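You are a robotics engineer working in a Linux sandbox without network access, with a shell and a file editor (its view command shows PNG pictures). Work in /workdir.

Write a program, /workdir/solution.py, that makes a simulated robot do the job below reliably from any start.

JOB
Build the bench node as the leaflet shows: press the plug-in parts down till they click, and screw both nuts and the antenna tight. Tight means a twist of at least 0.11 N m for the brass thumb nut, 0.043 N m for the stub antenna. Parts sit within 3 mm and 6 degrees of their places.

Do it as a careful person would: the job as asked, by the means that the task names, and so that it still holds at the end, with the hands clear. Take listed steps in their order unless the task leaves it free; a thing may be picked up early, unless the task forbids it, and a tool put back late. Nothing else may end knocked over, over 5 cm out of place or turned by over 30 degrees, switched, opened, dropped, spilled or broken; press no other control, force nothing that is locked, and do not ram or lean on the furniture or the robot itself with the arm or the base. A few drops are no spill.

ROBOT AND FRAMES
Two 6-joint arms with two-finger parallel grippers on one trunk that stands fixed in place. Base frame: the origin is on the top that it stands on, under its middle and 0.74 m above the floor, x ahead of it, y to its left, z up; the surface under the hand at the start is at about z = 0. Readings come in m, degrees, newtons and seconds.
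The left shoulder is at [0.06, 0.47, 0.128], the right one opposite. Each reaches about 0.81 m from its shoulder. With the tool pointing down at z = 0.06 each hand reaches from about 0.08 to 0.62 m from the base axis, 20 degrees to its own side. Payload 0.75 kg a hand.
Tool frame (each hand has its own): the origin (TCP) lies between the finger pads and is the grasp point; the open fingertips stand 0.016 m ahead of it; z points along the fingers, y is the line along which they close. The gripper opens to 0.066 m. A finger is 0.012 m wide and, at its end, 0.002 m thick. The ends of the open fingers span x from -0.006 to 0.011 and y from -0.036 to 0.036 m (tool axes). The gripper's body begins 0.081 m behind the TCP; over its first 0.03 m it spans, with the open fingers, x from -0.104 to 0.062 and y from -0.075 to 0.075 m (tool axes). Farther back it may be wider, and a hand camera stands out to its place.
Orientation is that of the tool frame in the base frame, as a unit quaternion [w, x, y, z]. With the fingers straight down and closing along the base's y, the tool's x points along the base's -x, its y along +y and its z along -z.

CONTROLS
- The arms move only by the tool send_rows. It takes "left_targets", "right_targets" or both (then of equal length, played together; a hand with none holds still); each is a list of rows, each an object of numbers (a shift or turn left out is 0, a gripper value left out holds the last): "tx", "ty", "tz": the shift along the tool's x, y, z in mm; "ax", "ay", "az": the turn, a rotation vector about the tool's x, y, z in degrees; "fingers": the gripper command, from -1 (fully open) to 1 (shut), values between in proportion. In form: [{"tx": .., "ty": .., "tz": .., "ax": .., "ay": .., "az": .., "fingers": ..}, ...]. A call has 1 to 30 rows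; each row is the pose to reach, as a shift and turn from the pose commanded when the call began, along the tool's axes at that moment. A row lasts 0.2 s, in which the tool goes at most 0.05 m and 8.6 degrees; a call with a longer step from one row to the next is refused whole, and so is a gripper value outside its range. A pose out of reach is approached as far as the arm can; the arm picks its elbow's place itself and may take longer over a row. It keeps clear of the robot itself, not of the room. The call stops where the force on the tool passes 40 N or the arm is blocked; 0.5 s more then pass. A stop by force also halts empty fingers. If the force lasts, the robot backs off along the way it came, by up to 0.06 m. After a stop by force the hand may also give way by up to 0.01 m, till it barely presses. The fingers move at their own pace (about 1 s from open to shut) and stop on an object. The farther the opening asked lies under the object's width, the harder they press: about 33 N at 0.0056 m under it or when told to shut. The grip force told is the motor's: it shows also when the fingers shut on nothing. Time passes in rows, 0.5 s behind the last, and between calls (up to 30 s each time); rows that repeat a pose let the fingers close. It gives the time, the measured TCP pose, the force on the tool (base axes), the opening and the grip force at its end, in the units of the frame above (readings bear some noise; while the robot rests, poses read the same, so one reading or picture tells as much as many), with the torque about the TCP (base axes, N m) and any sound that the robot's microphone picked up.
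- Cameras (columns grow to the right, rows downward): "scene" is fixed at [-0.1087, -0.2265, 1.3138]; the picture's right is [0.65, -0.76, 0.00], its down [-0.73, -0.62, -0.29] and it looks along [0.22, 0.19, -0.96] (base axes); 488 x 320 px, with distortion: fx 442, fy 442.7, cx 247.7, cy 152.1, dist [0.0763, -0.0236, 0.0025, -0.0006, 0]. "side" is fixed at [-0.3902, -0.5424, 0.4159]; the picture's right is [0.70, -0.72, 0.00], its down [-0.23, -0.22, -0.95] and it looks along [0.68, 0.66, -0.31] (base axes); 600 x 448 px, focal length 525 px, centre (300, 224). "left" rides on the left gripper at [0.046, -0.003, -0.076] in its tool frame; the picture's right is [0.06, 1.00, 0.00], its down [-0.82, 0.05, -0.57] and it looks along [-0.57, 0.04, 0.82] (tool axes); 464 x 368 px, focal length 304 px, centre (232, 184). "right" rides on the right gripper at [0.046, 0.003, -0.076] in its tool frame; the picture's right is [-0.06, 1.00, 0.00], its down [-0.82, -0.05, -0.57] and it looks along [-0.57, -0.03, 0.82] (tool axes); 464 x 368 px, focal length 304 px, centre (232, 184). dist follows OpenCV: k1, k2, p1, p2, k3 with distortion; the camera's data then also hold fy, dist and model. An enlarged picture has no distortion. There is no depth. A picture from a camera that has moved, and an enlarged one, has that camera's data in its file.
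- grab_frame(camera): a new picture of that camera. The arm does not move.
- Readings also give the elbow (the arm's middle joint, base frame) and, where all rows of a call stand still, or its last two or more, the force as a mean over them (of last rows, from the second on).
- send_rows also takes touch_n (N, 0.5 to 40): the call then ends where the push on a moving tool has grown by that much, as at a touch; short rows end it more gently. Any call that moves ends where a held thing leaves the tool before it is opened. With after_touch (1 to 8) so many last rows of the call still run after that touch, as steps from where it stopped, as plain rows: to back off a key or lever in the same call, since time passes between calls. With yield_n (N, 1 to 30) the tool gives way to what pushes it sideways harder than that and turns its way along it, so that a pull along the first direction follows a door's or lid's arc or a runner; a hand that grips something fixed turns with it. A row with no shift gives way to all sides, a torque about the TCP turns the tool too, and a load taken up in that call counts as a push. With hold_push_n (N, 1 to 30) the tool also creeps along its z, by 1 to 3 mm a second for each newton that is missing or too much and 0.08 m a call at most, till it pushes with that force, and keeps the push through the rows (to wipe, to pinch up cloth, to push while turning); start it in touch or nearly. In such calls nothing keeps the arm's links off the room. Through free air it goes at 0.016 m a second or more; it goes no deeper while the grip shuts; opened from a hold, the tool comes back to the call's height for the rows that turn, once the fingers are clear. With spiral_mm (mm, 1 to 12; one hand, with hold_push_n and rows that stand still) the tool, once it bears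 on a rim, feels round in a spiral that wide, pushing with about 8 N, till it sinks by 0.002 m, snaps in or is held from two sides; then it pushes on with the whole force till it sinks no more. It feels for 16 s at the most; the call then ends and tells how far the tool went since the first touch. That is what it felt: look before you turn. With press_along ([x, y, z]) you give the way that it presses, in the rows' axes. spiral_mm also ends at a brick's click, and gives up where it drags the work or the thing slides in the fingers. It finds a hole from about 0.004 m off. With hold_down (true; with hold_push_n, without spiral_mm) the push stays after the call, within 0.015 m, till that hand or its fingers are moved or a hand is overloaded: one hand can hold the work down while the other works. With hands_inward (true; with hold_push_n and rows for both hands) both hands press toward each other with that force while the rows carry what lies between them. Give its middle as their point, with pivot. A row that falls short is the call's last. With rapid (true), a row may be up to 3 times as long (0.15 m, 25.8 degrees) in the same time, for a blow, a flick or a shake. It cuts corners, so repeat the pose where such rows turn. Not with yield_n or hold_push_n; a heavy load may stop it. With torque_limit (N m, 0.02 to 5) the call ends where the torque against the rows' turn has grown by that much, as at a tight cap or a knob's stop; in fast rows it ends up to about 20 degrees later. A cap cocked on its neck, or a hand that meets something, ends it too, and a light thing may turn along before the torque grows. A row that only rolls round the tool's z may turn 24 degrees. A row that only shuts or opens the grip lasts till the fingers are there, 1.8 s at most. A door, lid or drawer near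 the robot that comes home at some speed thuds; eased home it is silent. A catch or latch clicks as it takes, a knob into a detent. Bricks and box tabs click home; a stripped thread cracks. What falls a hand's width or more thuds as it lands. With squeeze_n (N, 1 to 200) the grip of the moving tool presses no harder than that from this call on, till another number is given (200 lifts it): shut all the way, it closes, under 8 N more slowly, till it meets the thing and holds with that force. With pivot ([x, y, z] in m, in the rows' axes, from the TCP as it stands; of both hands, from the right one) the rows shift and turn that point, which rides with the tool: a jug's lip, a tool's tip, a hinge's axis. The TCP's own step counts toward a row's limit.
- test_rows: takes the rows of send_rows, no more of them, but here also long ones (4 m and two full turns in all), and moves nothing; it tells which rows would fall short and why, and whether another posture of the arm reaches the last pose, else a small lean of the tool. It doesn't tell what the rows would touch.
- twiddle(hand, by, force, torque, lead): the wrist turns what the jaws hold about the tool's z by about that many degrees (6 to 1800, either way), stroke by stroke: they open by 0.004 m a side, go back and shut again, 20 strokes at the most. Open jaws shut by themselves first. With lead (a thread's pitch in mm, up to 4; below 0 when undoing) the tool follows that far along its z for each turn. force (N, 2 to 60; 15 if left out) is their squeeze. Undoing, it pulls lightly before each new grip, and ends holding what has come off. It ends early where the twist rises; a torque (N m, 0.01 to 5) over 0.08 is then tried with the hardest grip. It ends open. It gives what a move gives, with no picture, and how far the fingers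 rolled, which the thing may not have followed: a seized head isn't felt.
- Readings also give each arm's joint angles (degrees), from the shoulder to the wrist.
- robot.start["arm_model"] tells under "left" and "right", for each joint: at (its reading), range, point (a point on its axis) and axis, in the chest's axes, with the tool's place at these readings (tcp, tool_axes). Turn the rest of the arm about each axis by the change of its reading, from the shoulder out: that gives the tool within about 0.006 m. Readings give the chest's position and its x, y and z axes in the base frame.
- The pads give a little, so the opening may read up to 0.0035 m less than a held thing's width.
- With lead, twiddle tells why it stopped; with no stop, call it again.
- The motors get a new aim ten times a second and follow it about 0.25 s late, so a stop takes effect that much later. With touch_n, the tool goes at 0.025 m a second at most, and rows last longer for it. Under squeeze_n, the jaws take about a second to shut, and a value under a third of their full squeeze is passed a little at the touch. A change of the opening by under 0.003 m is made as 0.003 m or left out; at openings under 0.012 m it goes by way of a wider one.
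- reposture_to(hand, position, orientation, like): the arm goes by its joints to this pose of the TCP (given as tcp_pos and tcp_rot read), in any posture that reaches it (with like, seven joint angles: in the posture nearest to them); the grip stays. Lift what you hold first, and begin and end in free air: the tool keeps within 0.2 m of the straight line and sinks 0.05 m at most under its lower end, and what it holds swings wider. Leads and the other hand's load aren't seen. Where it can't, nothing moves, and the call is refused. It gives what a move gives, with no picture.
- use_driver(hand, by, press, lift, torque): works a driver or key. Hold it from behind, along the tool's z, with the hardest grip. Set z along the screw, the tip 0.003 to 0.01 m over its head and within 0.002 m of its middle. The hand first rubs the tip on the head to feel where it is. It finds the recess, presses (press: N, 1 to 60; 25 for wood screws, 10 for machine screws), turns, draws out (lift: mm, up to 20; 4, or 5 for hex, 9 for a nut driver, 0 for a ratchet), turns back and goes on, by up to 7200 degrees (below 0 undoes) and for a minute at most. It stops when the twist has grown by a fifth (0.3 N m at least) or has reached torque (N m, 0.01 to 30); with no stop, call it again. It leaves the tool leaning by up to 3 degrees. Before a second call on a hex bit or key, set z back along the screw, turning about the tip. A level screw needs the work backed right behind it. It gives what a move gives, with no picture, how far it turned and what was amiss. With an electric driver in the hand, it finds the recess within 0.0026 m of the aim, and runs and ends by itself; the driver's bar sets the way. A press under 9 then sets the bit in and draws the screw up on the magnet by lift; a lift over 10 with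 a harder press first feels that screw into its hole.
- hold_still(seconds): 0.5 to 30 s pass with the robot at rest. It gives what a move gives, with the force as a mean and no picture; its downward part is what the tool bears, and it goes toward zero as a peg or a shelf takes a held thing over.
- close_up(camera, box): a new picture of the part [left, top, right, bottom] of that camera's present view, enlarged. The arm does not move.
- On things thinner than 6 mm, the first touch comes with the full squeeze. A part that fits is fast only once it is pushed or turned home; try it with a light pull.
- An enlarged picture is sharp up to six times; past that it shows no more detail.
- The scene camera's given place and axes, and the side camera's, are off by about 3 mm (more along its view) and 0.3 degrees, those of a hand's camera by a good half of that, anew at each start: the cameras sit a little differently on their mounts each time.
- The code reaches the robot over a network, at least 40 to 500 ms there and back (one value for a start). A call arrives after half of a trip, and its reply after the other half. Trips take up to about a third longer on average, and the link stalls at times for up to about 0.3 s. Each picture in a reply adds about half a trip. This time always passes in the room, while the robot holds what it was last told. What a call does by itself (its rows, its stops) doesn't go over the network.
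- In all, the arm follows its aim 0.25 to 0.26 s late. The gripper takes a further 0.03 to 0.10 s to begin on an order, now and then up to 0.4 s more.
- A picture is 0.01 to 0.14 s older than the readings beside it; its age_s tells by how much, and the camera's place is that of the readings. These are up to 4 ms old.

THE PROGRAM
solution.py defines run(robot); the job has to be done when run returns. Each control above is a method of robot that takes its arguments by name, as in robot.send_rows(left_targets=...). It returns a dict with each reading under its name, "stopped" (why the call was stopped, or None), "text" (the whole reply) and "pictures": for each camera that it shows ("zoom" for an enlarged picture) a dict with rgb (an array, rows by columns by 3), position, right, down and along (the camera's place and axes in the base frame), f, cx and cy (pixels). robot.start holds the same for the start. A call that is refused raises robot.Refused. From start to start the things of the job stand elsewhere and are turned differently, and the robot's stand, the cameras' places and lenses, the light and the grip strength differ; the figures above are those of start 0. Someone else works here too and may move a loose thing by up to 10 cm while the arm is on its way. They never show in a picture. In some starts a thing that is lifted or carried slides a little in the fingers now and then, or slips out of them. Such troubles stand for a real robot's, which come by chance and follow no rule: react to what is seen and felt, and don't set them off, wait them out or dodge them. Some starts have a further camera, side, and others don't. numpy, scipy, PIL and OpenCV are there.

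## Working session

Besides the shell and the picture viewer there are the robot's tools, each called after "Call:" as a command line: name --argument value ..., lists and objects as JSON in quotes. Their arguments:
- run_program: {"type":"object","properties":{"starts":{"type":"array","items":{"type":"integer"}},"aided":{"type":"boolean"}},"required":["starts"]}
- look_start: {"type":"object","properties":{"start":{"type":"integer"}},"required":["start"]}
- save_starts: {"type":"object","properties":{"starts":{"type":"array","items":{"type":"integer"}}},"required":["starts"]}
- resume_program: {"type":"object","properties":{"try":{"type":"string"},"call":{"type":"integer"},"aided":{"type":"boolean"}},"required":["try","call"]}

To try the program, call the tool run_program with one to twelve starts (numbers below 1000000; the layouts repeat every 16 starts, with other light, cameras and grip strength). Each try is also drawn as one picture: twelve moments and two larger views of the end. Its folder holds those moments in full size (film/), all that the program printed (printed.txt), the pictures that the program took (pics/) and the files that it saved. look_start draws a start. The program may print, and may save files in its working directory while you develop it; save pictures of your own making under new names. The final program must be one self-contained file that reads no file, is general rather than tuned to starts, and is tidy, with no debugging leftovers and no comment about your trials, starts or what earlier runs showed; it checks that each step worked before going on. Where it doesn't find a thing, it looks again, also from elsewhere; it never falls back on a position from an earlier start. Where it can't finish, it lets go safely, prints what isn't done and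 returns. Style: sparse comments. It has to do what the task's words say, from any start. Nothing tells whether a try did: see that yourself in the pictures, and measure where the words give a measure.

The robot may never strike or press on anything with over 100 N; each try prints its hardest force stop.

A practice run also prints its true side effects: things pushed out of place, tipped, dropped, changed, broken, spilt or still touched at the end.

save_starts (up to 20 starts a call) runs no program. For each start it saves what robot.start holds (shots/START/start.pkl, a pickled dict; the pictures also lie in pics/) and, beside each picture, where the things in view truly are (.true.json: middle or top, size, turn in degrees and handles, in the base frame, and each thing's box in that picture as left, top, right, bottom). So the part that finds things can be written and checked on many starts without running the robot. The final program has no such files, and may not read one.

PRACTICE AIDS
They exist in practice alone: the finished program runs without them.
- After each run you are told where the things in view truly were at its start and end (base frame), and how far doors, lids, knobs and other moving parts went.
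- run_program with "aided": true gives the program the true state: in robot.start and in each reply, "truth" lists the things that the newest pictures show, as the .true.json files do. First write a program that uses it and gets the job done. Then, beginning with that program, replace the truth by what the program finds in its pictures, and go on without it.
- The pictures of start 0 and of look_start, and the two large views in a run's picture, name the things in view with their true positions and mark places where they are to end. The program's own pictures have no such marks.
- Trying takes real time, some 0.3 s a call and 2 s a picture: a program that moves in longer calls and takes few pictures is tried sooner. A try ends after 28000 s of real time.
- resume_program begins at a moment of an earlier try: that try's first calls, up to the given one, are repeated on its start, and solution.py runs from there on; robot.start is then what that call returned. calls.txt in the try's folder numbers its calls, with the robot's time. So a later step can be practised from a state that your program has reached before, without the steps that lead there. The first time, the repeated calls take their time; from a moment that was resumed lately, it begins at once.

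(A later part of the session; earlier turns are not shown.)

```bash
cd /workdir && cat src/f_arm.py; cat src/h_sight.py
```

```text
# ---------------------------------------------------------------- arms

STIFFNESS = np.radians([130.0, 280.0, 230.0, 40.0, 100.0, 12.0])
CENTRE = np.array([280.0, 0.0, 60.0])
SHOULDER, WRIST = np.eye(6)[[1, 5]]


class Trouble(Exception):
    """A move or a check went wrong; the step is taken up again."""


class NoGrip(Trouble):
    """The fingers can't take a thing as it lies."""


class Resisted(Trouble):
    """A turn met the twist at which it was to end."""


class Friction:
    """How far the joints trail their aims, learnt by a Kalman filter.

    Its state: the error of the commanded pose as it is reckoned, each joint's sag and each joint's dead band."""

    def __init__(self, side):
        self.side, self.state = side, np.r_[np.zeros(12), np.ones(6)]
        self.spread = np.diag(np.r_[np.zeros(6), 0.05, 0.3, 0.15, 0.1, 0.1, 0.05, 0.4, 0.2, [0.4] * 4] ** 2)
        self.doubt(4, 0.5)

    def doubt(self, mm, degrees):
        self.spread[:6], self.spread[:, :6] = 0, 0
        self.spread[:6, :6] = np.diag(np.repeat([mm, degrees], 3) ** 2)

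    def model(self, q):
        reach = norm((chain(self.side, q)[1][4] - shoulder(self.side))[:2])
        return (np.array([0, -0.0018 * reach, -0.25, 0, 0, 0]),
                np.array([0.09, 0.35 + 0.0016 * reach, 0.22, 0.12, 0.1, 0.1]))

    def lead(self, q, way):
        sag, band = self.model(q)
        return sag + self.state[6:12] + way * band * np.clip(self.state[12:], 0.3, 2.5)

    def learn(self, q, way, trailed, distance):
        """Take in a move that ended in free air. Returns the correction of the commanded pose."""
        drift = np.array([0.3, 1, 1, 0.7, 0.7, 0.3]) * (0.02 + 0.004 * distance)
        self.spread[6:12, 6:12] += np.diag(drift ** 2)
        H = np.c_[-np.linalg.pinv(jacobian(self.side, q, CENTRE)), np.eye(6), np.diag(way * self.model(q)[1])][way != 0]
        noise = np.diag(np.array([0.07, 0.13, 0.13, 0.11, 0.13, 0.11])[way != 0] ** 2) * (1 + min(distance, 20) / 10)
        gain = self.spread @ H.T @ np.linalg.inv(H @ self.spread @ H.T + noise)
        self.state += gain @ np.clip(trailed - self.lead(q, way), -1.5, 1.5)[way != 0]
        self.spread -= gain @ H @ self.spread
        error, self.state[:6] = self.state[:6].copy(), 0
        return pose(rot(error[3:]), CENTRE + error[:3]) @ shift(*-CENTRE)


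class Arm:
    """One arm and its camera. Poses are true ones: the joints' readings corrected by their offsets."""

    def __init__(self, robot, side):
        self.robot, self.side = robot, side
        self.offsets, self.lean, self.friction, self.clicks = np.zeros(6), np.zeros(3), Friction(side), 0
        self.owed = np.zeros(6)
        self.read(robot.start)
        self.sent = chain(side, self.q)[0]
        self.camera = robot.start["pictures"][side]
        u, _, vt = np.linalg.svd(np.c_[self.camera["right"], self.camera["down"], self.camera["along"]])
        self.eye = inv(self.sent) @ pose(u @ vt, np.array(self.camera["position"]) * 1000)
        self.bench, self.load, self.hold = COLOUR[0], None, None

    def read(self, reply):
        """The joint readings are coarse; the tool's reading refines them."""
        w, x, y, z = reply[self.side + "_tcp_rot"]
        told = pose(Rotation.from_quat([x, y, z, w]).as_matrix(), np.array(reply[self.side + "_tcp_pos"]) * 1000)
        q = np.delete(reply[self.side + "_joint angles"], 2) * np.where(JOINT_AXES[:, 1], 1, -SIDE[self.side])
        T, weight = chain(self.side, q)[0], np.repeat([1 / 0.12, 1 / 0.05], 3)
        J = jacobian(self.side, q, T[:3, 3]) * weight[:, None]
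        miss = np.r_[told[:3, 3] - T[:3, 3], rotvec(told @ inv(T))] * weight
        self.q = q + np.linalg.solve(J.T @ J + np.eye(6) / 0.03 ** 2, J.T @ miss)
        self.width = reply[self.side + "_grip_width"] * 1000
        self.force = np.array(reply.get(self.side + "_mean force", reply[self.side + "_force"]))  #D
        self.clicks += "snap" in reply.get("text", "")
        self.reply = reply

    def pose_at(self, q):
        return chain(self.side, q + self.offsets)[0]

    @property
    def pose(self):
        return self.pose_at(self.q)

    @property
    def aim(self):
        return solve_joints(self.side, self.sent)

    @property
    def grip(self):
        return Grip(inv(self.hold), None, self.width + 1, WIDEST, 0.0)

    def joints(self, T):
        return solve_joints(self.side, T) - self.offsets

    def room(self, T):
        return joint_room(self.side, self.joints(T)).min(-1)

    def send(self, aims, opening=None, turn_rate=7.8, **options):
        """Play joint aims as rows."""
        poses = []
        for aim in aims:
            last, T = poses[-1] if poses else self.sent, chain(self.side, aim)[0]
            n = int(np.ceil(max(np.array(gap(last, T)) / (44, turn_rate)) + 1e-6))
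            poses += [blend(last, T, (i + 1) / n) for i in range(n)]
        for first in range(0, len(poses), 30):
            rows = [inv(self.sent) @ T for T in poses[first:first + 30]]
            rows = [dict(zip(("tx", "ty", "tz", "ax", "ay", "az"), map(float, np.r_[D[:3, 3], rotvec(D)]))) for D in rows]
            if opening is not None:
                rows = [dict(row, fingers=float(np.clip(1 - 2 * opening / WIDEST, -1, 1))) for row in rows]
            self.read(self.robot.send_rows(**{self.side + "_targets": rows}, **options))
            self.sent, stop = poses[first:first + 30][-1], self.reply["stopped"]
            if stop or "out of reach" in self.reply["text"]:
                self.sent = chain(self.side, self.q)[0]
                self.friction.doubt(4, 0.5)
                raise (Resisted if "torque grew" in (stop or "") else Trouble)(stop or "a pose was out of reach")

    def follow(self, path, opening=None, free=True, wiggle=0.0):
        """Go along joint postures, leading each joint by as much as its friction holds it back.

        A wiggle of the last joint at the end brings the others closer to their aims.
        A joint that stuck in free air is led farther the next time."""
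        start = q = self.q
        aim, way, aims = self.aim, np.zeros(6), []
        before = path[-2] if len(path) > 1 else q
        ease = (0.55, 0.85) if np.abs(path[-1] - before).max() > 0.6 else ()
        for goal in [*path[:-1], *(before + share * (path[-1] - before) for share in ease), path[-1]]:
            going = np.abs(goal - q) > 0.035
            way = np.where(going, np.sign(goal - q), way)
            slack = q + self.friction.lead(q, 0.6 * way)
            if not aims and (slack[1] - aim[1]) * way[1] > 0.3:
                aims.append(np.where((slack - aim) * way > 0, slack, aim))
            q = np.where(going, goal, q)
            extra = self.owed * (self.owed * way > 0)
            aim = np.where(way != 0, q + self.friction.lead(q, way) + extra, aim)
            aims.append(aim)
        if wiggle:
            aims[-1:] = [aim + WRIST * wiggle * share for share in (1, -1, 0.5, 0)]
            way[5] = 0
        self.send(aims + aims[-1:], opening)
        stuck = free & (way != 0) & ((self.q - start) * way < 0.35 * (q - start) * way) & ((q - start) * way > 0)
        self.owed = np.clip(stuck * (extra + 0.6 * (q - self.q)), -0.6, 0.6)
        if free and way.any():
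            self.sent = self.friction.learn(self.q, way, aim - self.q, np.abs(self.q - start).max()) @ self.sent
        trace(self, start, path[-1], way)  #D

    def line(self, T, stride=12.0):
        here = self.pose
        n = int(np.ceil(max(np.array(gap(here, T)) / (stride, 6.0)) + 1e-6))
        return self.joints(np.array([blend(here, T, (i + 1) / n) for i in range(n)]))

    def move(self, T, stride=12.0, opening=None, free=True):
        self.follow(self.line(T, stride), opening, free)

    def miss(self, T, point=PAD):
        return apply(T, point) - apply(self.pose, point)

    def lever(self, point):
        """How a point on the tool moves for one degree of each joint."""
        return jacobian(self.side, self.q + self.offsets, apply(self.pose, point))[:3]

    def poise(self, T, point, within, tries=10):
        """Hover just over T, where a dip of the shoulder alone brings the point to its place.

        The joints stick and slip, so only the first three correct, and only as far as is needed."""
        for n in range(tries):
            J, miss = self.lever(point), self.miss(T, point)
            height, aside = -miss[2], miss - J[:, 1] * miss[2] / J[2, 1]
            askew = gap(self.pose, self.pose_at(self.joints(T) + SHOULDER * height / J[2, 1]))[1]
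            note("   poise", n, aside[:2], height, askew)  #D
            if askew > 0.7 + 0.05 * n or norm(aside) > 3.5:
                self.follow([self.joints(T) + SHOULDER * 3.5 / J[2, 1]], wiggle=1.5)
            elif 0.6 < height < 5 and norm(aside) < within * (1 + 0.1 * n):
                return
            else:
                step = np.linalg.solve(J[:, :3], aside)
                step *= norm(J[:2, :3], axis=0) * np.abs(step) > 0.55 * within
                then = height + J[2, 2] * step[2]
                step[1] = 0 if 1.3 < then < 4.7 else (3.2 - then) / J[2, 1]
                self.follow([self.q + np.r_[step, 0, 0, 0]], wiggle=1.5)

    def dip(self, depth, point=PAD, free=False):
        """Lower a point on the tool by the shoulder alone."""
        step, n = SHOULDER * -depth / self.lever(point)[2, 1], int(abs(depth) / 2) + 1
        self.follow([self.q + step * (i + 1) / n for i in range(n)], free=free, wiggle=0.9)

    def settle(self, T, point):
        """Dip or rise till a point on the tool is level with its place at T."""
        for _ in range(4):
            low = self.miss(T, point)[2]
            if not -0.7 < low < 1.3:
                self.dip(np.clip(-low - 0.2, -4, 4), point, free=low > 0)

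    def roll(self, by, rows, **options):
        """Turn the last joint alone; tells whether a twist ended the turn."""
        try:
            self.send([self.aim + WRIST * by * (i + 1) / rows for i in range(rows)], None, 23.9, **options)
        except Resisted:
            return True
        return False

    def fingers(self, opening):
        self.send([self.aim], opening)

    def let_go(self, play):
        self.load.T, self.load = self.pose @ self.hold, None
        self.fingers(min(self.width + 2 + 2 * play, WIDEST))

    def push(self, force, point, rows=4):
        """Press down at a point on the tool with the joints' springs, so that no force goes sideways."""
        give = np.degrees(self.lever(point)[2]) / 1000 * -force / STIFFNESS
        start, goal = self.aim, self.q + self.friction.lead(self.q, 0.5 * np.sign(give) * SHOULDER) + give
        self.send([start + (goal - start) * min((i + 1) / rows, 1) for i in range(rows + 2)])

    def snap(self, box):
        """A picture of a part of the camera's view, with the joints' readings and the opening that go with it."""
        return self.robot.close_up(camera=self.side, box=[float(v) for v in box])["pictures"]["zoom"], self.q, self.width

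    def view(self, picture, q, width):
        tool = self.pose_at(q)
        load = moved(self.load.kind.solids, self.hold) if self.load else []
        view = View(picture, tool @ self.eye, self.bench, moved(finger_solids(width) + load, tool))
        self.bench = view.bench
        return view

    def box_round(self, points, margin):
        """The part of the camera's view that shows the points and a margin round them."""
        seen = apply(inv(self.pose @ self.eye), points)
        depth, size = np.maximum(seen[:, 2:], 20), np.array(self.camera["rgb"].shape[1::-1])
        at = seen[:, :2] / depth * self.camera["f"] + (self.camera["cx"], self.camera["cy"])
        low, high = (np.clip(f(at + sign * margin * self.camera["f"] / depth, axis=0), 0, size)
                     for f, sign in ((np.min, -1), (np.max, 1)))
        span = size * np.clip(((high - low) / size).max(), 0.17, 1)
        corner = np.clip((low + high - span) / 2, 0, size - span)
        return np.r_[corner, corner + span]

    def look(self, points, margin):
        return self.view(*self.snap(self.box_round(points, margin)))

    def panorama(self):
        """The camera's whole view at twice the size."""
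        w, h = np.array(self.camera["rgb"].shape[1::-1]) / 2
        tiles = [[self.snap((x, y, x + w, y + h))[0] for x in (0, w)] for y in (0, h)]
        rgb = stitch([[tile["rgb"] for tile in row] for row in tiles])
        return self.view(dict(tiles[0][0], rgb=rgb), self.q, self.width)


# ---------------------------------------------------------------- calibration

TIP = shift(z=16)
OFFSET_DOUBT = np.array([1.5, 1.0, 1.0, 4.0, 4.0, 4.0, 0.2, 0.2, 0.1])


def calibrate_eye(arm, enough):
    """Find the camera's true place on the hand from the open fingertips in its picture."""
    picture, _, width = arm.snap(np.tile(arm.camera["rgb"].shape[1::-1], 2) * (0.2, 0.1, 0.8, 0.7))
    view, fingers = View(picture, arm.eye, arm.bench), moved(finger_solids(width), inv(TIP))
    found = max((fit([view], fingers, shift(*start) @ TIP, (24, 16, 10, 6, 4, 3, 3), loose=(2, 2, 3, 0.2, 0.2, 0.2), prior=TIP)
                 for start in itertools.product((-2, 2), (-1.5, 1.5), (-3, 3))), key=lambda f: f.support)
    note("eye", arm.side, found.support, found.T[:3, 3] - TIP[:3, 3], rotvec(found.T))  #D
    if found.support > enough:
        arm.eye, arm.lean = TIP @ inv(found.T) @ arm.eye, np.zeros(3)
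    return found.support > enough


def adjust_offsets(arms, sightings, board):
    """Joint offsets, turns of the cameras about the fingertips and a level pose of the board that fit all sightings."""
    stiff = np.diag(1 / np.r_[OFFSET_DOUBT, OFFSET_DOUBT, 1e3, 1e3, 1e3] ** 2)
    slack = np.diag(np.square([0.3, 0.3, 0.4, 0.25, 0.25, 0.06]))
    for width in (1e5, 1e4, 300, 40, 15, 15):
        H, misfits = stiff.copy(), []
        g = -stiff @ np.r_[arms[0].offsets, arms[0].lean, arms[1].offsets, arms[1].lean, 0, 0, 0]
        for arm, q, seen, spread in sightings:
            tool = arm.pose_at(q)
            T, tip = tool @ arm.eye @ seen, tool @ TIP
            miss = np.r_[board[:3, 3] - T[:3, 3], rotvec(board @ inv(T))]
            J, k = np.zeros((6, 21)), 9 * arms.index(arm)
            J[:, k:k + 6], J[:, 18:] = jacobian(arm.side, q + arm.offsets, T[:3, 3]), -np.eye(6)[:, [0, 1, 5]]
            J[:, k + 6:k + 9] = np.r_[np.radians(np.cross(tip[:3, :3].T, T[:3, 3] - tip[:3, 3])).T, tip[:3, :3]]
            W = np.linalg.inv(spread + slack)
            misfits.append(miss @ W @ miss)
            W /= 1 + misfits[-1] / width
            H, g = H + J.T @ W @ J, g + J.T @ W @ miss
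        step = np.linalg.solve(H, g)
        for arm, own in zip(arms, step[:18].reshape(2, 9)):
            arm.offsets, arm.lean = arm.offsets + own[:6], arm.lean + own[6:]
            arm.eye = TIP @ turn(own[6:]) @ inv(TIP) @ arm.eye
        board = shift(*step[18:20]) @ board @ turn(Z * step[20])
    note('   misfits', np.array(misfits), [np.square(np.r_[a.offsets, a.lean] / OFFSET_DOUBT).sum().round(1) for a in arms])  #D
    return board, np.median(misfits)
```

```bash
cd /workdir && cat src/g_plan.py src/h_zfind.py
```

```text
# ---------------------------------------------------------------- planning

GRID, GRID_SIZE = np.array([-150.0, -750.0]), (900, 1500)
BACK, LIFT, PLAY, NUDGE = 45.0, 40.0, 3.5, 50.0


class Thing:
    """sure: seen close up since it was last disturbed. seated: on the node. fast: home for good."""

    def __init__(self, kind, T=None):
        self.kind, self.T, self.origin = kind, T, T
        self.sure = self.missing = self.seated = self.fast = False

    @property
    def middle(self):
        return apply(self.T, self.kind.middle)

    def solids(self):
        return moved(self.kind.solids, self.T)

    def hull(self):
        return apply(self.T, self.kind.hull)


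def paint_on(grid, points, value):
    polygon = cv2.convexHull(np.round((points[:, :2] - GRID)[:, ::-1] * 16).astype(np.int32))
    cv2.fillConvexPoly(grid, polygon, float(value), cv2.LINE_8, 4)


def fixtures():
    """Heights of what stands round the work: the robot's pole and arm bases, the leaflets and the bins."""
    x, y = np.ogrid[:GRID_SIZE[0], :GRID_SIZE[1]]
    x, y = x + GRID[0], y + GRID[1]
    heights = np.clip((x - 488) * 1.9, 0, 270) + 0 * y
    heights = np.maximum(heights, np.where((x > 488) & (y > 60), 85, 0))
    heights = np.maximum(heights, np.where(y < -470, np.clip((x - 440) * 1.9, 0, 270), 0))
    for middle, radius, height in (((0, 0), 52, 50), ((0, 0), 40, 110), ((-25, 0), 45, 600), ((60, 470), 110, 12),
                                   ((60, -470), 110, 12), ((60, 470), 75, 400), ((60, -470), 75, 400)):
        heights = np.maximum(heights, np.where(np.hypot(x - middle[0], y - middle[1]) < radius, height, 0))
    return heights.astype(np.float32)


FIXTURES = fixtures()


class Relief:
    """Heights over the bench on a 1 mm grid, widened a little for the fingers and more for the rest of the hand."""

    def __init__(self, ground, things):
        heights = np.zeros(GRID_SIZE, np.float32)
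        for solid in sorted((s for thing in things for s in thing.solids()), key=lambda s: s.corners[:, 2].max()):
            paint_on(heights, solid.corners, solid.corners[:, 2].max())
        self.heights = np.maximum(heights, ground)
        self.near = cv2.dilate(np.maximum(heights, FIXTURES), cv2.getStructuringElement(cv2.MORPH_CROSS, (3, 3)))
        self.far = cv2.dilate(self.heights, np.ones((25, 25)))

    @staticmethod
    def at(grid, points):
        cell = np.clip(np.round(points[..., :2] - GRID).astype(np.int32), 0, np.array(GRID_SIZE) - 1)
        return grid[cell[..., 0], cell[..., 1]]

    def over(self, grid, poses, points):
        """The least height of the points over the grid, for each pose."""
        P = (points @ poses[..., :3, :3].swapaxes(-1, -2) + poses[..., None, :3, 3]).astype(np.float32)
        return (P[..., 2] - self.at(grid, P)).min(-1)

    def clearance(self, poses, width, load=()):
        points = np.concatenate([BODY, finger_points(width)[::3], np.reshape(load, (-1, 3))])
        return self.over(self.far, poses, points)


def lean_of(poses):
    return np.degrees(np.arccos(np.clip(-poses[..., 2, 2], -1, 1)))


def grip_costs(arm, relief, kind, grips, poses, rise=LIFT, care=1.0, play=PLAY, slack=0.0):
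    """For each pose of a thing and each grip: what taking or leaving it there costs, and the tool's pose for that.

    slack eases the margins, for a grip that has already been taken."""
    G = np.array([grip.G for grip in grips])
    tools = np.asarray(poses)[:, None, None] @ kind.symmetry[None, None] @ G[None, :, None]
    costs = np.full(tools.shape[:3], np.inf)
    n, g, s = np.nonzero((tools[..., 2, 2] < -np.cos(np.radians(61 + 4 * slack))) & (np.abs(tools[..., 2, 1]) < 0.45))
    T = tools[n, g, s]
    q = arm.joints(T)
    room = np.min([joint_room(arm.side, v) for v in (q, arm.joints(T @ shift(z=-BACK)), arm.joints(shift(z=rise) @ T))], 0)
    cost = (np.array([grip.cost for grip in grips])[g] + care * (lean_of(T) / 45) ** 2
            + (1 + care) * np.maximum(1.8 - q[:, 2] / 30, 0) ** 2
            + 0.3 * np.square(np.maximum(1 - room / (5, 10, 15, 20, 20, 30), 0)).sum(1) + 0.1 * (q[:, 3] / 90) ** 2)
    widths = np.array([grip.width for grip in grips])[g]
    for width in set(widths):
        k = np.flatnonzero((widths == width) & (room.min(1) > 1 - slack / 2))
        fingers = np.r_[finger_points(min(width + 2 * play, WIDEST)), finger_points(width)[:36]]
        for part in np.array_split(k, len(k) // 1500 + 1):
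            body = relief.over(relief.far, T[part], BODY)
            tips = relief.over(relief.near, T[part], fingers)
            extra = 0.03 * np.maximum(15 - body, 0) + 0.15 * np.maximum(2.5 - tips, 0)
            costs[n[part], g[part], s[part]] = np.where((tips > 0.9 - slack) & (body > 5 - slack), cost[part] + extra, np.inf)
    return costs, tools


def route(arm, relief, goal, width):
    """Joint postures that take the hand and its load over everything to the goal."""
    load = apply(arm.hold, arm.load.kind.hull) if arm.load else ()
    ends, hub, best = [arm.pose, goal], np.array([270.0, 240.0 * SIDE[arm.side], 0.0]), (-np.inf, None)
    for level, pull in ((0, 0), (70, 0), (100, 0), (130, 0), (100, 40), (130, 40), (130, 90), (180, 90), (180, 160)):
        ways = [shift(*(unit((hub - T[:3, 3]) * (1, 1, 0)) * pull + Z * max(level - T[2, 3], 0))) @ T for T in ends]
        stops = [arm.q, *arm.joints(np.array(ways)), arm.joints(goal)]
        if level and arm.room(np.array(ways)).min() < 0:
            continue
        legs = []
        for a, b in zip(stops, stops[1:]):
            n = int(np.ceil(max(np.abs(b - a) / (4.5, 4.5, 5.5, 7, 7, 7.2)) - 0.02))
            legs.append([a + (b - a) * (i + 1) / n for i in range(n)])
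        poses = np.array([arm.pose_at(q) for q in [stops[1]] + legs[1]])
        clear = relief.clearance(poses, width, load).min()
        if clear > best[0] + 1:
            best = clear, sum(legs, [])
        if clear > 14:
            break
    if best[0] < 0:
        raise Trouble("no clear way for the " + arm.side + " arm")
    return best[1] or [arm.q]


ATTITUDES = np.array([turn(Z * yaw) @ pose(DOWN) @ turn(Y * pitch) @ turn(X * side) for yaw in range(0, 360, 20)
                      for pitch in (-30, -15, 0, 12, 24, 36, 50) for side in (-30, -15, 0, 15, 30)])


def viewpoints(arm, relief, point, distances, spot=(0, -0.2)):
    """Clear poses from which the camera has the point at that spot of its picture, with the lines of sight."""
    poses = np.repeat(ATTITUDES, len(distances), 0)
    rays = poses[:, :3, :3] @ arm.eye[:3, :3] @ unit(np.r_[spot, 1.0])
    sights = rays * np.tile(distances, len(ATTITUDES))[:, None]
    poses[:, :3, 3] = point - sights - poses[:, :3, :3] @ arm.eye[:3, 3]
    good = np.flatnonzero((arm.room(poses) > 3) & (rays[:, 2] < -0.5))
    good = good[relief.clearance(poses[good], WIDEST) > 25]
    return poses[good], sights[good]


def best_viewpoint(arm, relief, point, distance, bearing):
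    poses, sights = viewpoints(arm, relief, point, distance * np.array([0.8, 1, 1.3, 1.7]))
    if not len(poses):
        return np.inf, arm, None
    cost = (np.degrees(np.arccos(np.clip(unit(sights) @ unit(bearing), -1, 1))) / 12 + np.abs(poses[:, 2, 1])
            + 3 * np.abs(np.log(norm(sights, axis=1) / distance)) + np.abs(arm.joints(poses) - arm.q).max(1) / 80)
    return cost.min(), arm, poses[cost.argmin()]


def free_spots(relief, anchors, radius):
    """Near each anchor, the place with the most bare bench round it."""
    room = cv2.distanceTransform((relief.heights[::5, ::5] < 0.5).astype(np.uint8), cv2.DIST_L2, 5) * 5
    places = np.stack(np.indices(room.shape), -1) * 5.0 + GRID
    merit = np.where(room > radius + 10, np.minimum(room, radius + 55), -np.inf)
    return [places[np.unravel_index((merit - 0.35 * norm(places - a, axis=-1)).argmax(), room.shape)] for a in anchors]


def stages(relief, kind):
    """Poses in which a thing may be put down to be taken anew, with their costs."""
    anchors = [(240, 0), (310, 0), (270, -120), (270, 120), (300, -260), (300, 260)]
    found = []
    for x, y in {tuple(spot) for spot in free_spots(relief, np.array(anchors), kind.radius)}:
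        for R, cost in kind.lies:
            for yaw in (0,) if kind.round and abs(R[2, 2]) > 0.99 else range(0, 360, 30):
                if cost is not None:
                    found.append((kind.resting(rot(Z * yaw) @ R, x, y), cost))
    return np.array([T for T, _ in found]), np.array([cost for _, cost in found])


def site_costs(arms, poses):
    """How awkward the work on the node is, for each pose of the chassis: the tool has to stand upright over it."""
    places = np.array([(x, y, z) for x, y in STUDS + ((-45, 20), (44, -15), (44, 13)) for z in (45, 115)])
    tools = np.tile(pose(DOWN), (len(poses), len(places), 1, 1))
    tools[..., :3, 3] = places @ poses[:, :3, :3].swapaxes(1, 2) + poses[:, None, :3, 3]
    costs = []
    for arm in arms:
        q = arm.joints(tools)
        room = joint_room(arm.side, q)[..., :5]
        cost = np.square(np.maximum(1 - room / (9, 10, 15, 20, 20), 0)).sum(-1) + np.maximum(2.2 - q[..., 2] / 30, 0) ** 2
        costs.append(np.where(room.min(-1) > 1.5, cost, np.inf).reshape(len(poses), -1, 2).max(2))
    return np.min(costs, 0).mean(1)


def sites(arms, relief, chassis):
    """Free places for the chassis, the best first, and their costs."""
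    room = cv2.distanceTransform((relief.heights < 0.5).astype(np.uint8), cv2.DIST_L2, 5)
    poses = np.array([shift(x, y) @ spin for spin in spins(24) for x in range(110, 421, 15) for y in range(-360, 361, 15)])
    footprint = np.array([(x, y, 0) for x in np.linspace(-68, 68, 11) for y in np.linspace(-40, 40, 7)])
    spare = relief.over(-room, poses, footprint)
    poses, spare = poses[spare > 10], spare[spare > 10]
    turned = np.abs(wrap(np.degrees(np.arctan2(poses[:, 1, 0], poses[:, 0, 0])) - heading(chassis.T[:3, 0])))
    costs = (site_costs(arms, poses) + np.maximum(1 - spare / 35, 0) + turned / 200
             + norm(poses[:, :2, 3] - chassis.T[:2, 3], axis=1) / 300)
    best = np.argsort(costs)[:300]
    return poses[best], costs[best]


def plan_carry(arms, relief, thing, direct, shunned):
    """The arm, the grip and the tool's pose that begin the cheapest way to the goal, and the stage it ends at, if any.

    direct holds the cost of reaching the goal for each arm and grip; shunned, the grips that came to nothing."""
    kind, hop = thing.kind, 1.2

    def table(arm, poses):
        costs, tools = grip_costs(arm, relief, kind, kind.grips, poses)
        for failed in (tool for other, tool in shunned if other is arm):
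            alike = np.einsum("...ij,ij", tools[..., :3, :3], failed[:3, :3]) > 2.9
            costs[alike] += 2.0 * (norm(tools[alike][:, :3, 3] - failed[:3, 3], axis=1) < 25)
        return costs, tools

    start = [table(arm, [thing.T]) for arm in arms]
    take, leave = np.array([costs[0].min(1) for costs, _ in start]), direct
    if (take + leave).min() > hop + 0.5:
        poses, extra = stages(relief, kind)
        stage = np.stack([np.concatenate([table(arm, part)[0].min(2) for part in np.array_split(poses, 8)]) for arm in arms], 1)
        extra = extra + hop + norm(poses[:, :2, 3] - thing.T[:2, 3], axis=1) / 1000
        for _ in range(4):
            onward = stage + ((stage + leave).min((1, 2)) + extra)[:, None, None]
            leave = np.minimum(direct, onward.min(0))
    if not np.isfinite((take + leave).min()):
        raise NoGrip("no grip takes the " + kind.name + " to its place")
    a, g = np.unravel_index((take + leave).argmin(), take.shape)
    tool = start[a][1][0, g, start[a][0][0, g].argmin()]
    note("plan", kind.name, arms[a].side, "final", direct[a, g] <= leave[a, g], "cost", take[a, g], leave[a, g], "lean", lean_of(tool), "w", kind.grips[g].width)  #D
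    return arms[a], kind.grips[g], tool, None if direct[a, g] <= leave[a, g] else poses[onward[:, a, g].argmin()]


def plan_nudge(arms, with_it, without, thing):
    """The arm, the tool's first pose and the direction of a push with the shut fingertips toward free room."""
    hull, middle, tips = thing.hull(), thing.middle, finger_points(2)
    room = cv2.distanceTransform((without.heights < hull[:, 2].min() + 3).astype(np.uint8), cv2.DIST_L2, 5)
    best = np.inf, None
    for way, behind in itertools.product((spin[:3, 0] for spin in spins(18)), (4, 8, 14)):
        spare = Relief.at(room, middle + way * np.linspace(10, NUDGE, 5)[:, None]) - thing.kind.radius
        tools = ATTITUDES.copy()
        tools[:, :3, 3] = middle + way * (((hull - middle) @ way).min() - behind) - tools[:, :3, :3] @ TIPS
        tools[:, 2, 3] += np.interp(0.4, (0, 1), (hull[:, 2].min() + 1, hull[:, 2].max())) - middle[2]
        stops = np.array([tools @ shift(z=-BACK), tools, shift(*way * NUDGE) @ tools])
        clear = (with_it.over(with_it.near, tools, tips) > 1) & (with_it.over(with_it.far, stops, BODY).min(0) > 5)
        clear &= without.over(without.near, np.array([shift(*way * k * NUDGE / 5) @ tools for k in range(6)]), tips[:36]).min(0) > 1
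        cost = ((lean_of(tools) / 45) ** 2 + behind / 20 + norm(middle + way * NUDGE - CENTRE) / 60
                - min(spare.min(), 0) / 8 - min(spare[-1], 25) / 20)
        for arm in arms:
            costs = np.where(clear & (arm.room(stops).min(0) > 1), cost, np.inf)
            if costs.min() < best[0]:
                best = costs.min(), (arm, tools[costs.argmin()], way)
    if not best[1]:
        raise Trouble("no finger gets at the " + thing.kind.name)
    return best[1]


# ---------------------------------------------------------------- finding things

ON_BENCH = (6, 6, 1.5, 0.7, 0.7, 8)
ASKEW = (20, 20, 12, 12, 12, 15)
CHROMA, STAND = hue(tone(COLOUR))[:, :2], PAINT["slate"]


def solids_of(things):
    return [solid for thing in things for solid in thing.solids()]


def strange(view, solids):
    """What is neither bench nor finger nor one of the solids, at half the size."""
    known = np.maximum(view.cover(solids, 0.5), view.cover(view.blockers, 0.5))
    return np.clip(1 - 2 * view.paints[0], 0, 1) * (1 - grown(known, int(4 / view.pixel(view.onto(view.centre, 10.0)) / 2) + 1))


def spots(views, kind, known, count):
    """Places where a kind's paint stands alone and no known thing explains it, each with a view that shows it well."""
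    solids, found = solids_of(known), []
    for view in views:
        places = view.onto(np.stack(np.meshgrid(*(np.arange(0.5, n - 1, 2) for n in view.size)), -1), 10.0)
        similar = norm(CHROMA - CHROMA[kind.paint], axis=1)
        alike = view.cover(solids, 0.5, lambda solid: solid.paint != STAND and similar[solid.paint] < 0.35)
        on_stand, on_part = (grown(view.cover(solids, 0.5, lambda solid: (solid.paint == STAND) == way), 2) for way in (1, 0))
        tinted = np.where(on_stand, view.paints[kind.paint] * (1 - view.paints[STAND]), view.paints[similar < 0.15].max(0))
        share = tinted * (1 - view.paints[0]) * (1 - 0.6 * on_part) * (1 - grown(np.maximum(alike, 1 - view.free(0.5)), 2))
        size = kind.radius / view.pixel(view.onto(view.centre, 10.0)) / 2
        outer, inner = (cv2.boxFilter(strange(view, solids), -1, (int(size * k),) * 2, normalize=False) for k in (3.4, 2.0))
        crowded = (outer - inner) / (7.5 * size ** 2)
        merit = cv2.GaussianBlur(share, (0, 0), 0.45 * size, borderType=cv2.BORDER_CONSTANT) / (1 + (crowded / 0.2) ** 2)
        peaks = (merit >= maximum_filter(merit, int(size) + 2)) & (merit > 0.04) & (Relief.at(FIXTURES, places) < 25)
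        found += [(value, view, place) for value, place in zip(merit[peaks], places[peaks])]
    best = []
    for _, view, place in sorted(found, key=lambda spot: -spot[0]):
        near = [other is view for other, at in best if norm(place - at) < kind.radius + 5]
        if len(near) < 2 and not any(near):
            best.append((view, place))
    return best[:count]


def peg_spots(views, kind, known):
    """Where a round part would be on each free peg, with the view that has it farthest from the fingers and the rim."""
    places = [apply(block.T, (x, 0, 8 + kind.middle[2])) for block in known if block.kind is PEGS and kind.round for x in PEG_XS]
    places = [at for at in places if all(norm((at - thing.middle)[:2]) > 10 for thing in known if thing.kind.round)]
    rooms = [cv2.distanceTransform(np.pad(view.free(0.5), 1).astype(np.uint8), cv2.DIST_L2, 3) for view in views]

    def room(n, at):
        u, v = np.clip(views[n].project(at) / 2 + 1, 0, np.array(rooms[n].shape[::-1]) - 1).astype(int)
        return rooms[n][v, u]

    choices = [(max(range(len(views)), key=lambda n: room(n, at)), at) for at in places if views]
    return [(views[n], at) for n, at in choices if room(n, at) > 3]


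def guesses(eye, kind, place, level, tilts):
    """The ways in which a thing may lie with its middle on the line of sight to a place."""
    for tilt, R in itertools.product(tilts, kind.attitudes):
        T = kind.resting(R @ rot(tilt), 0, 0, level)
        middle = apply(T, kind.middle)
        yield shift(*eye + (place - eye) * (middle[2] - eye[2]) / (place[2] - eye[2]) - middle) @ T


def level_at(solids, place):
    """The height of the broad top that would bear a thing at a place."""
    return max((s.corners[:, 2].max() for s in solids if np.ptp(s.corners[:, :2], axis=0).max() > 9
                and np.isfinite(cast([s], place + 200 * Z, -Z[None])[0][0])), default=0.0)


def recognise(view, kind, place, reach, known, askew=False):
    """The best fit of a kind that shows near a place, on the bench or on a known thing, and perhaps leaning."""
    eye, solids, small = view.T[:3, 3], solids_of(known), kind.radius < 40
    levels = {0.0, REST_TOP} if kind is COMPUTER else {0.0}
    if small:
        levels = {3 * round(level_at(solids, place + 12 * way) / 3) for way in (0 * Z, X, -X, Y, -Y)}

    def tried(level, tilts, loose):
        found = identify(view, kind, list(guesses(eye, kind, place, level, tilts)), reach, loose)
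        middle, own, step = apply(found.T, kind.middle), view.cover(moved(kind.solids, found.T), 0.5), int(2 / view.pixel(place)) + 1
        ring = grown(own, 2 * step) > grown(own, step)
        found.score -= strange(view, solids)[ring].mean() if ring.any() else 1
        if small:
            found.score -= 0.12 * (abs(level - level_at(solids, middle)) > 3)
            found.score -= 0.04 * max(abs(apply(found.T, kind.hull)[:, 2].min() - level) - 5, 0)
        found.score -= any(other.kind is kind and norm((other.middle - middle)[:2]) < kind.radius for other in known)
        return found

    found = max((tried(level, [0 * Z], ON_BENCH) for level in levels), key=lambda f: f.score)
    if askew and found.support < 0.72:
        other = max((tried(level, [0 * Z, X * 20, X * -20, Y * 20, Y * -20], ASKEW) for level in {0.0, level_at(solids, place)}),
                    key=lambda f: f.score)
        found = other if other.score > found.score + 0.08 else found
    return found


def sightings(views, kind, known, count=10, askew=False, plain=1.35):
    """Where a kind may be, the likeliest first. A score over plain ends the search."""
    leads = [(*spot, 0.7 * kind.radius + 3, askew and n < 3) for n, spot in enumerate(spots(views, kind, known, count))]
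    fits = []
    for view, place, reach, leaning in leads[:2] + [(*spot, 6, False) for spot in peg_spots(views, kind, known)] + leads[2:]:
        fits.append(recognise(view, kind, place, reach, known, leaning))
        if fits[-1].score > plain:
            break
    return sorted(fits, key=lambda f: -f.score)


def clutter(views, known):
    """Heights to keep clear of, where the views show neither bare bench nor a known thing."""
    x, y = np.meshgrid(*(np.arange(0, n, 3) + 1 + start for n, start in zip(GRID_SIZE, GRID)), indexing="ij")
    seen, bare = np.zeros((2, *x.shape))
    for view in views:
        at = view.project(np.stack([x, y, 0 * x], -1)).astype(np.float32) / 2
        shown, odd = (cv2.remap(m, at, None, cv2.INTER_NEAREST) for m in (view.free(0.5), strange(view, solids_of(known))))
        seen, bare = seen + shown, bare + shown * (odd < 0.5)
    heights = np.where(seen == 0, 60, 40 * (bare < 0.4 * seen)).astype(np.float32)
    return cv2.resize(cv2.morphologyEx(heights, cv2.MORPH_OPEN, np.ones((3, 3))), GRID_SIZE[::-1], interpolation=cv2.INTER_NEAREST)
```

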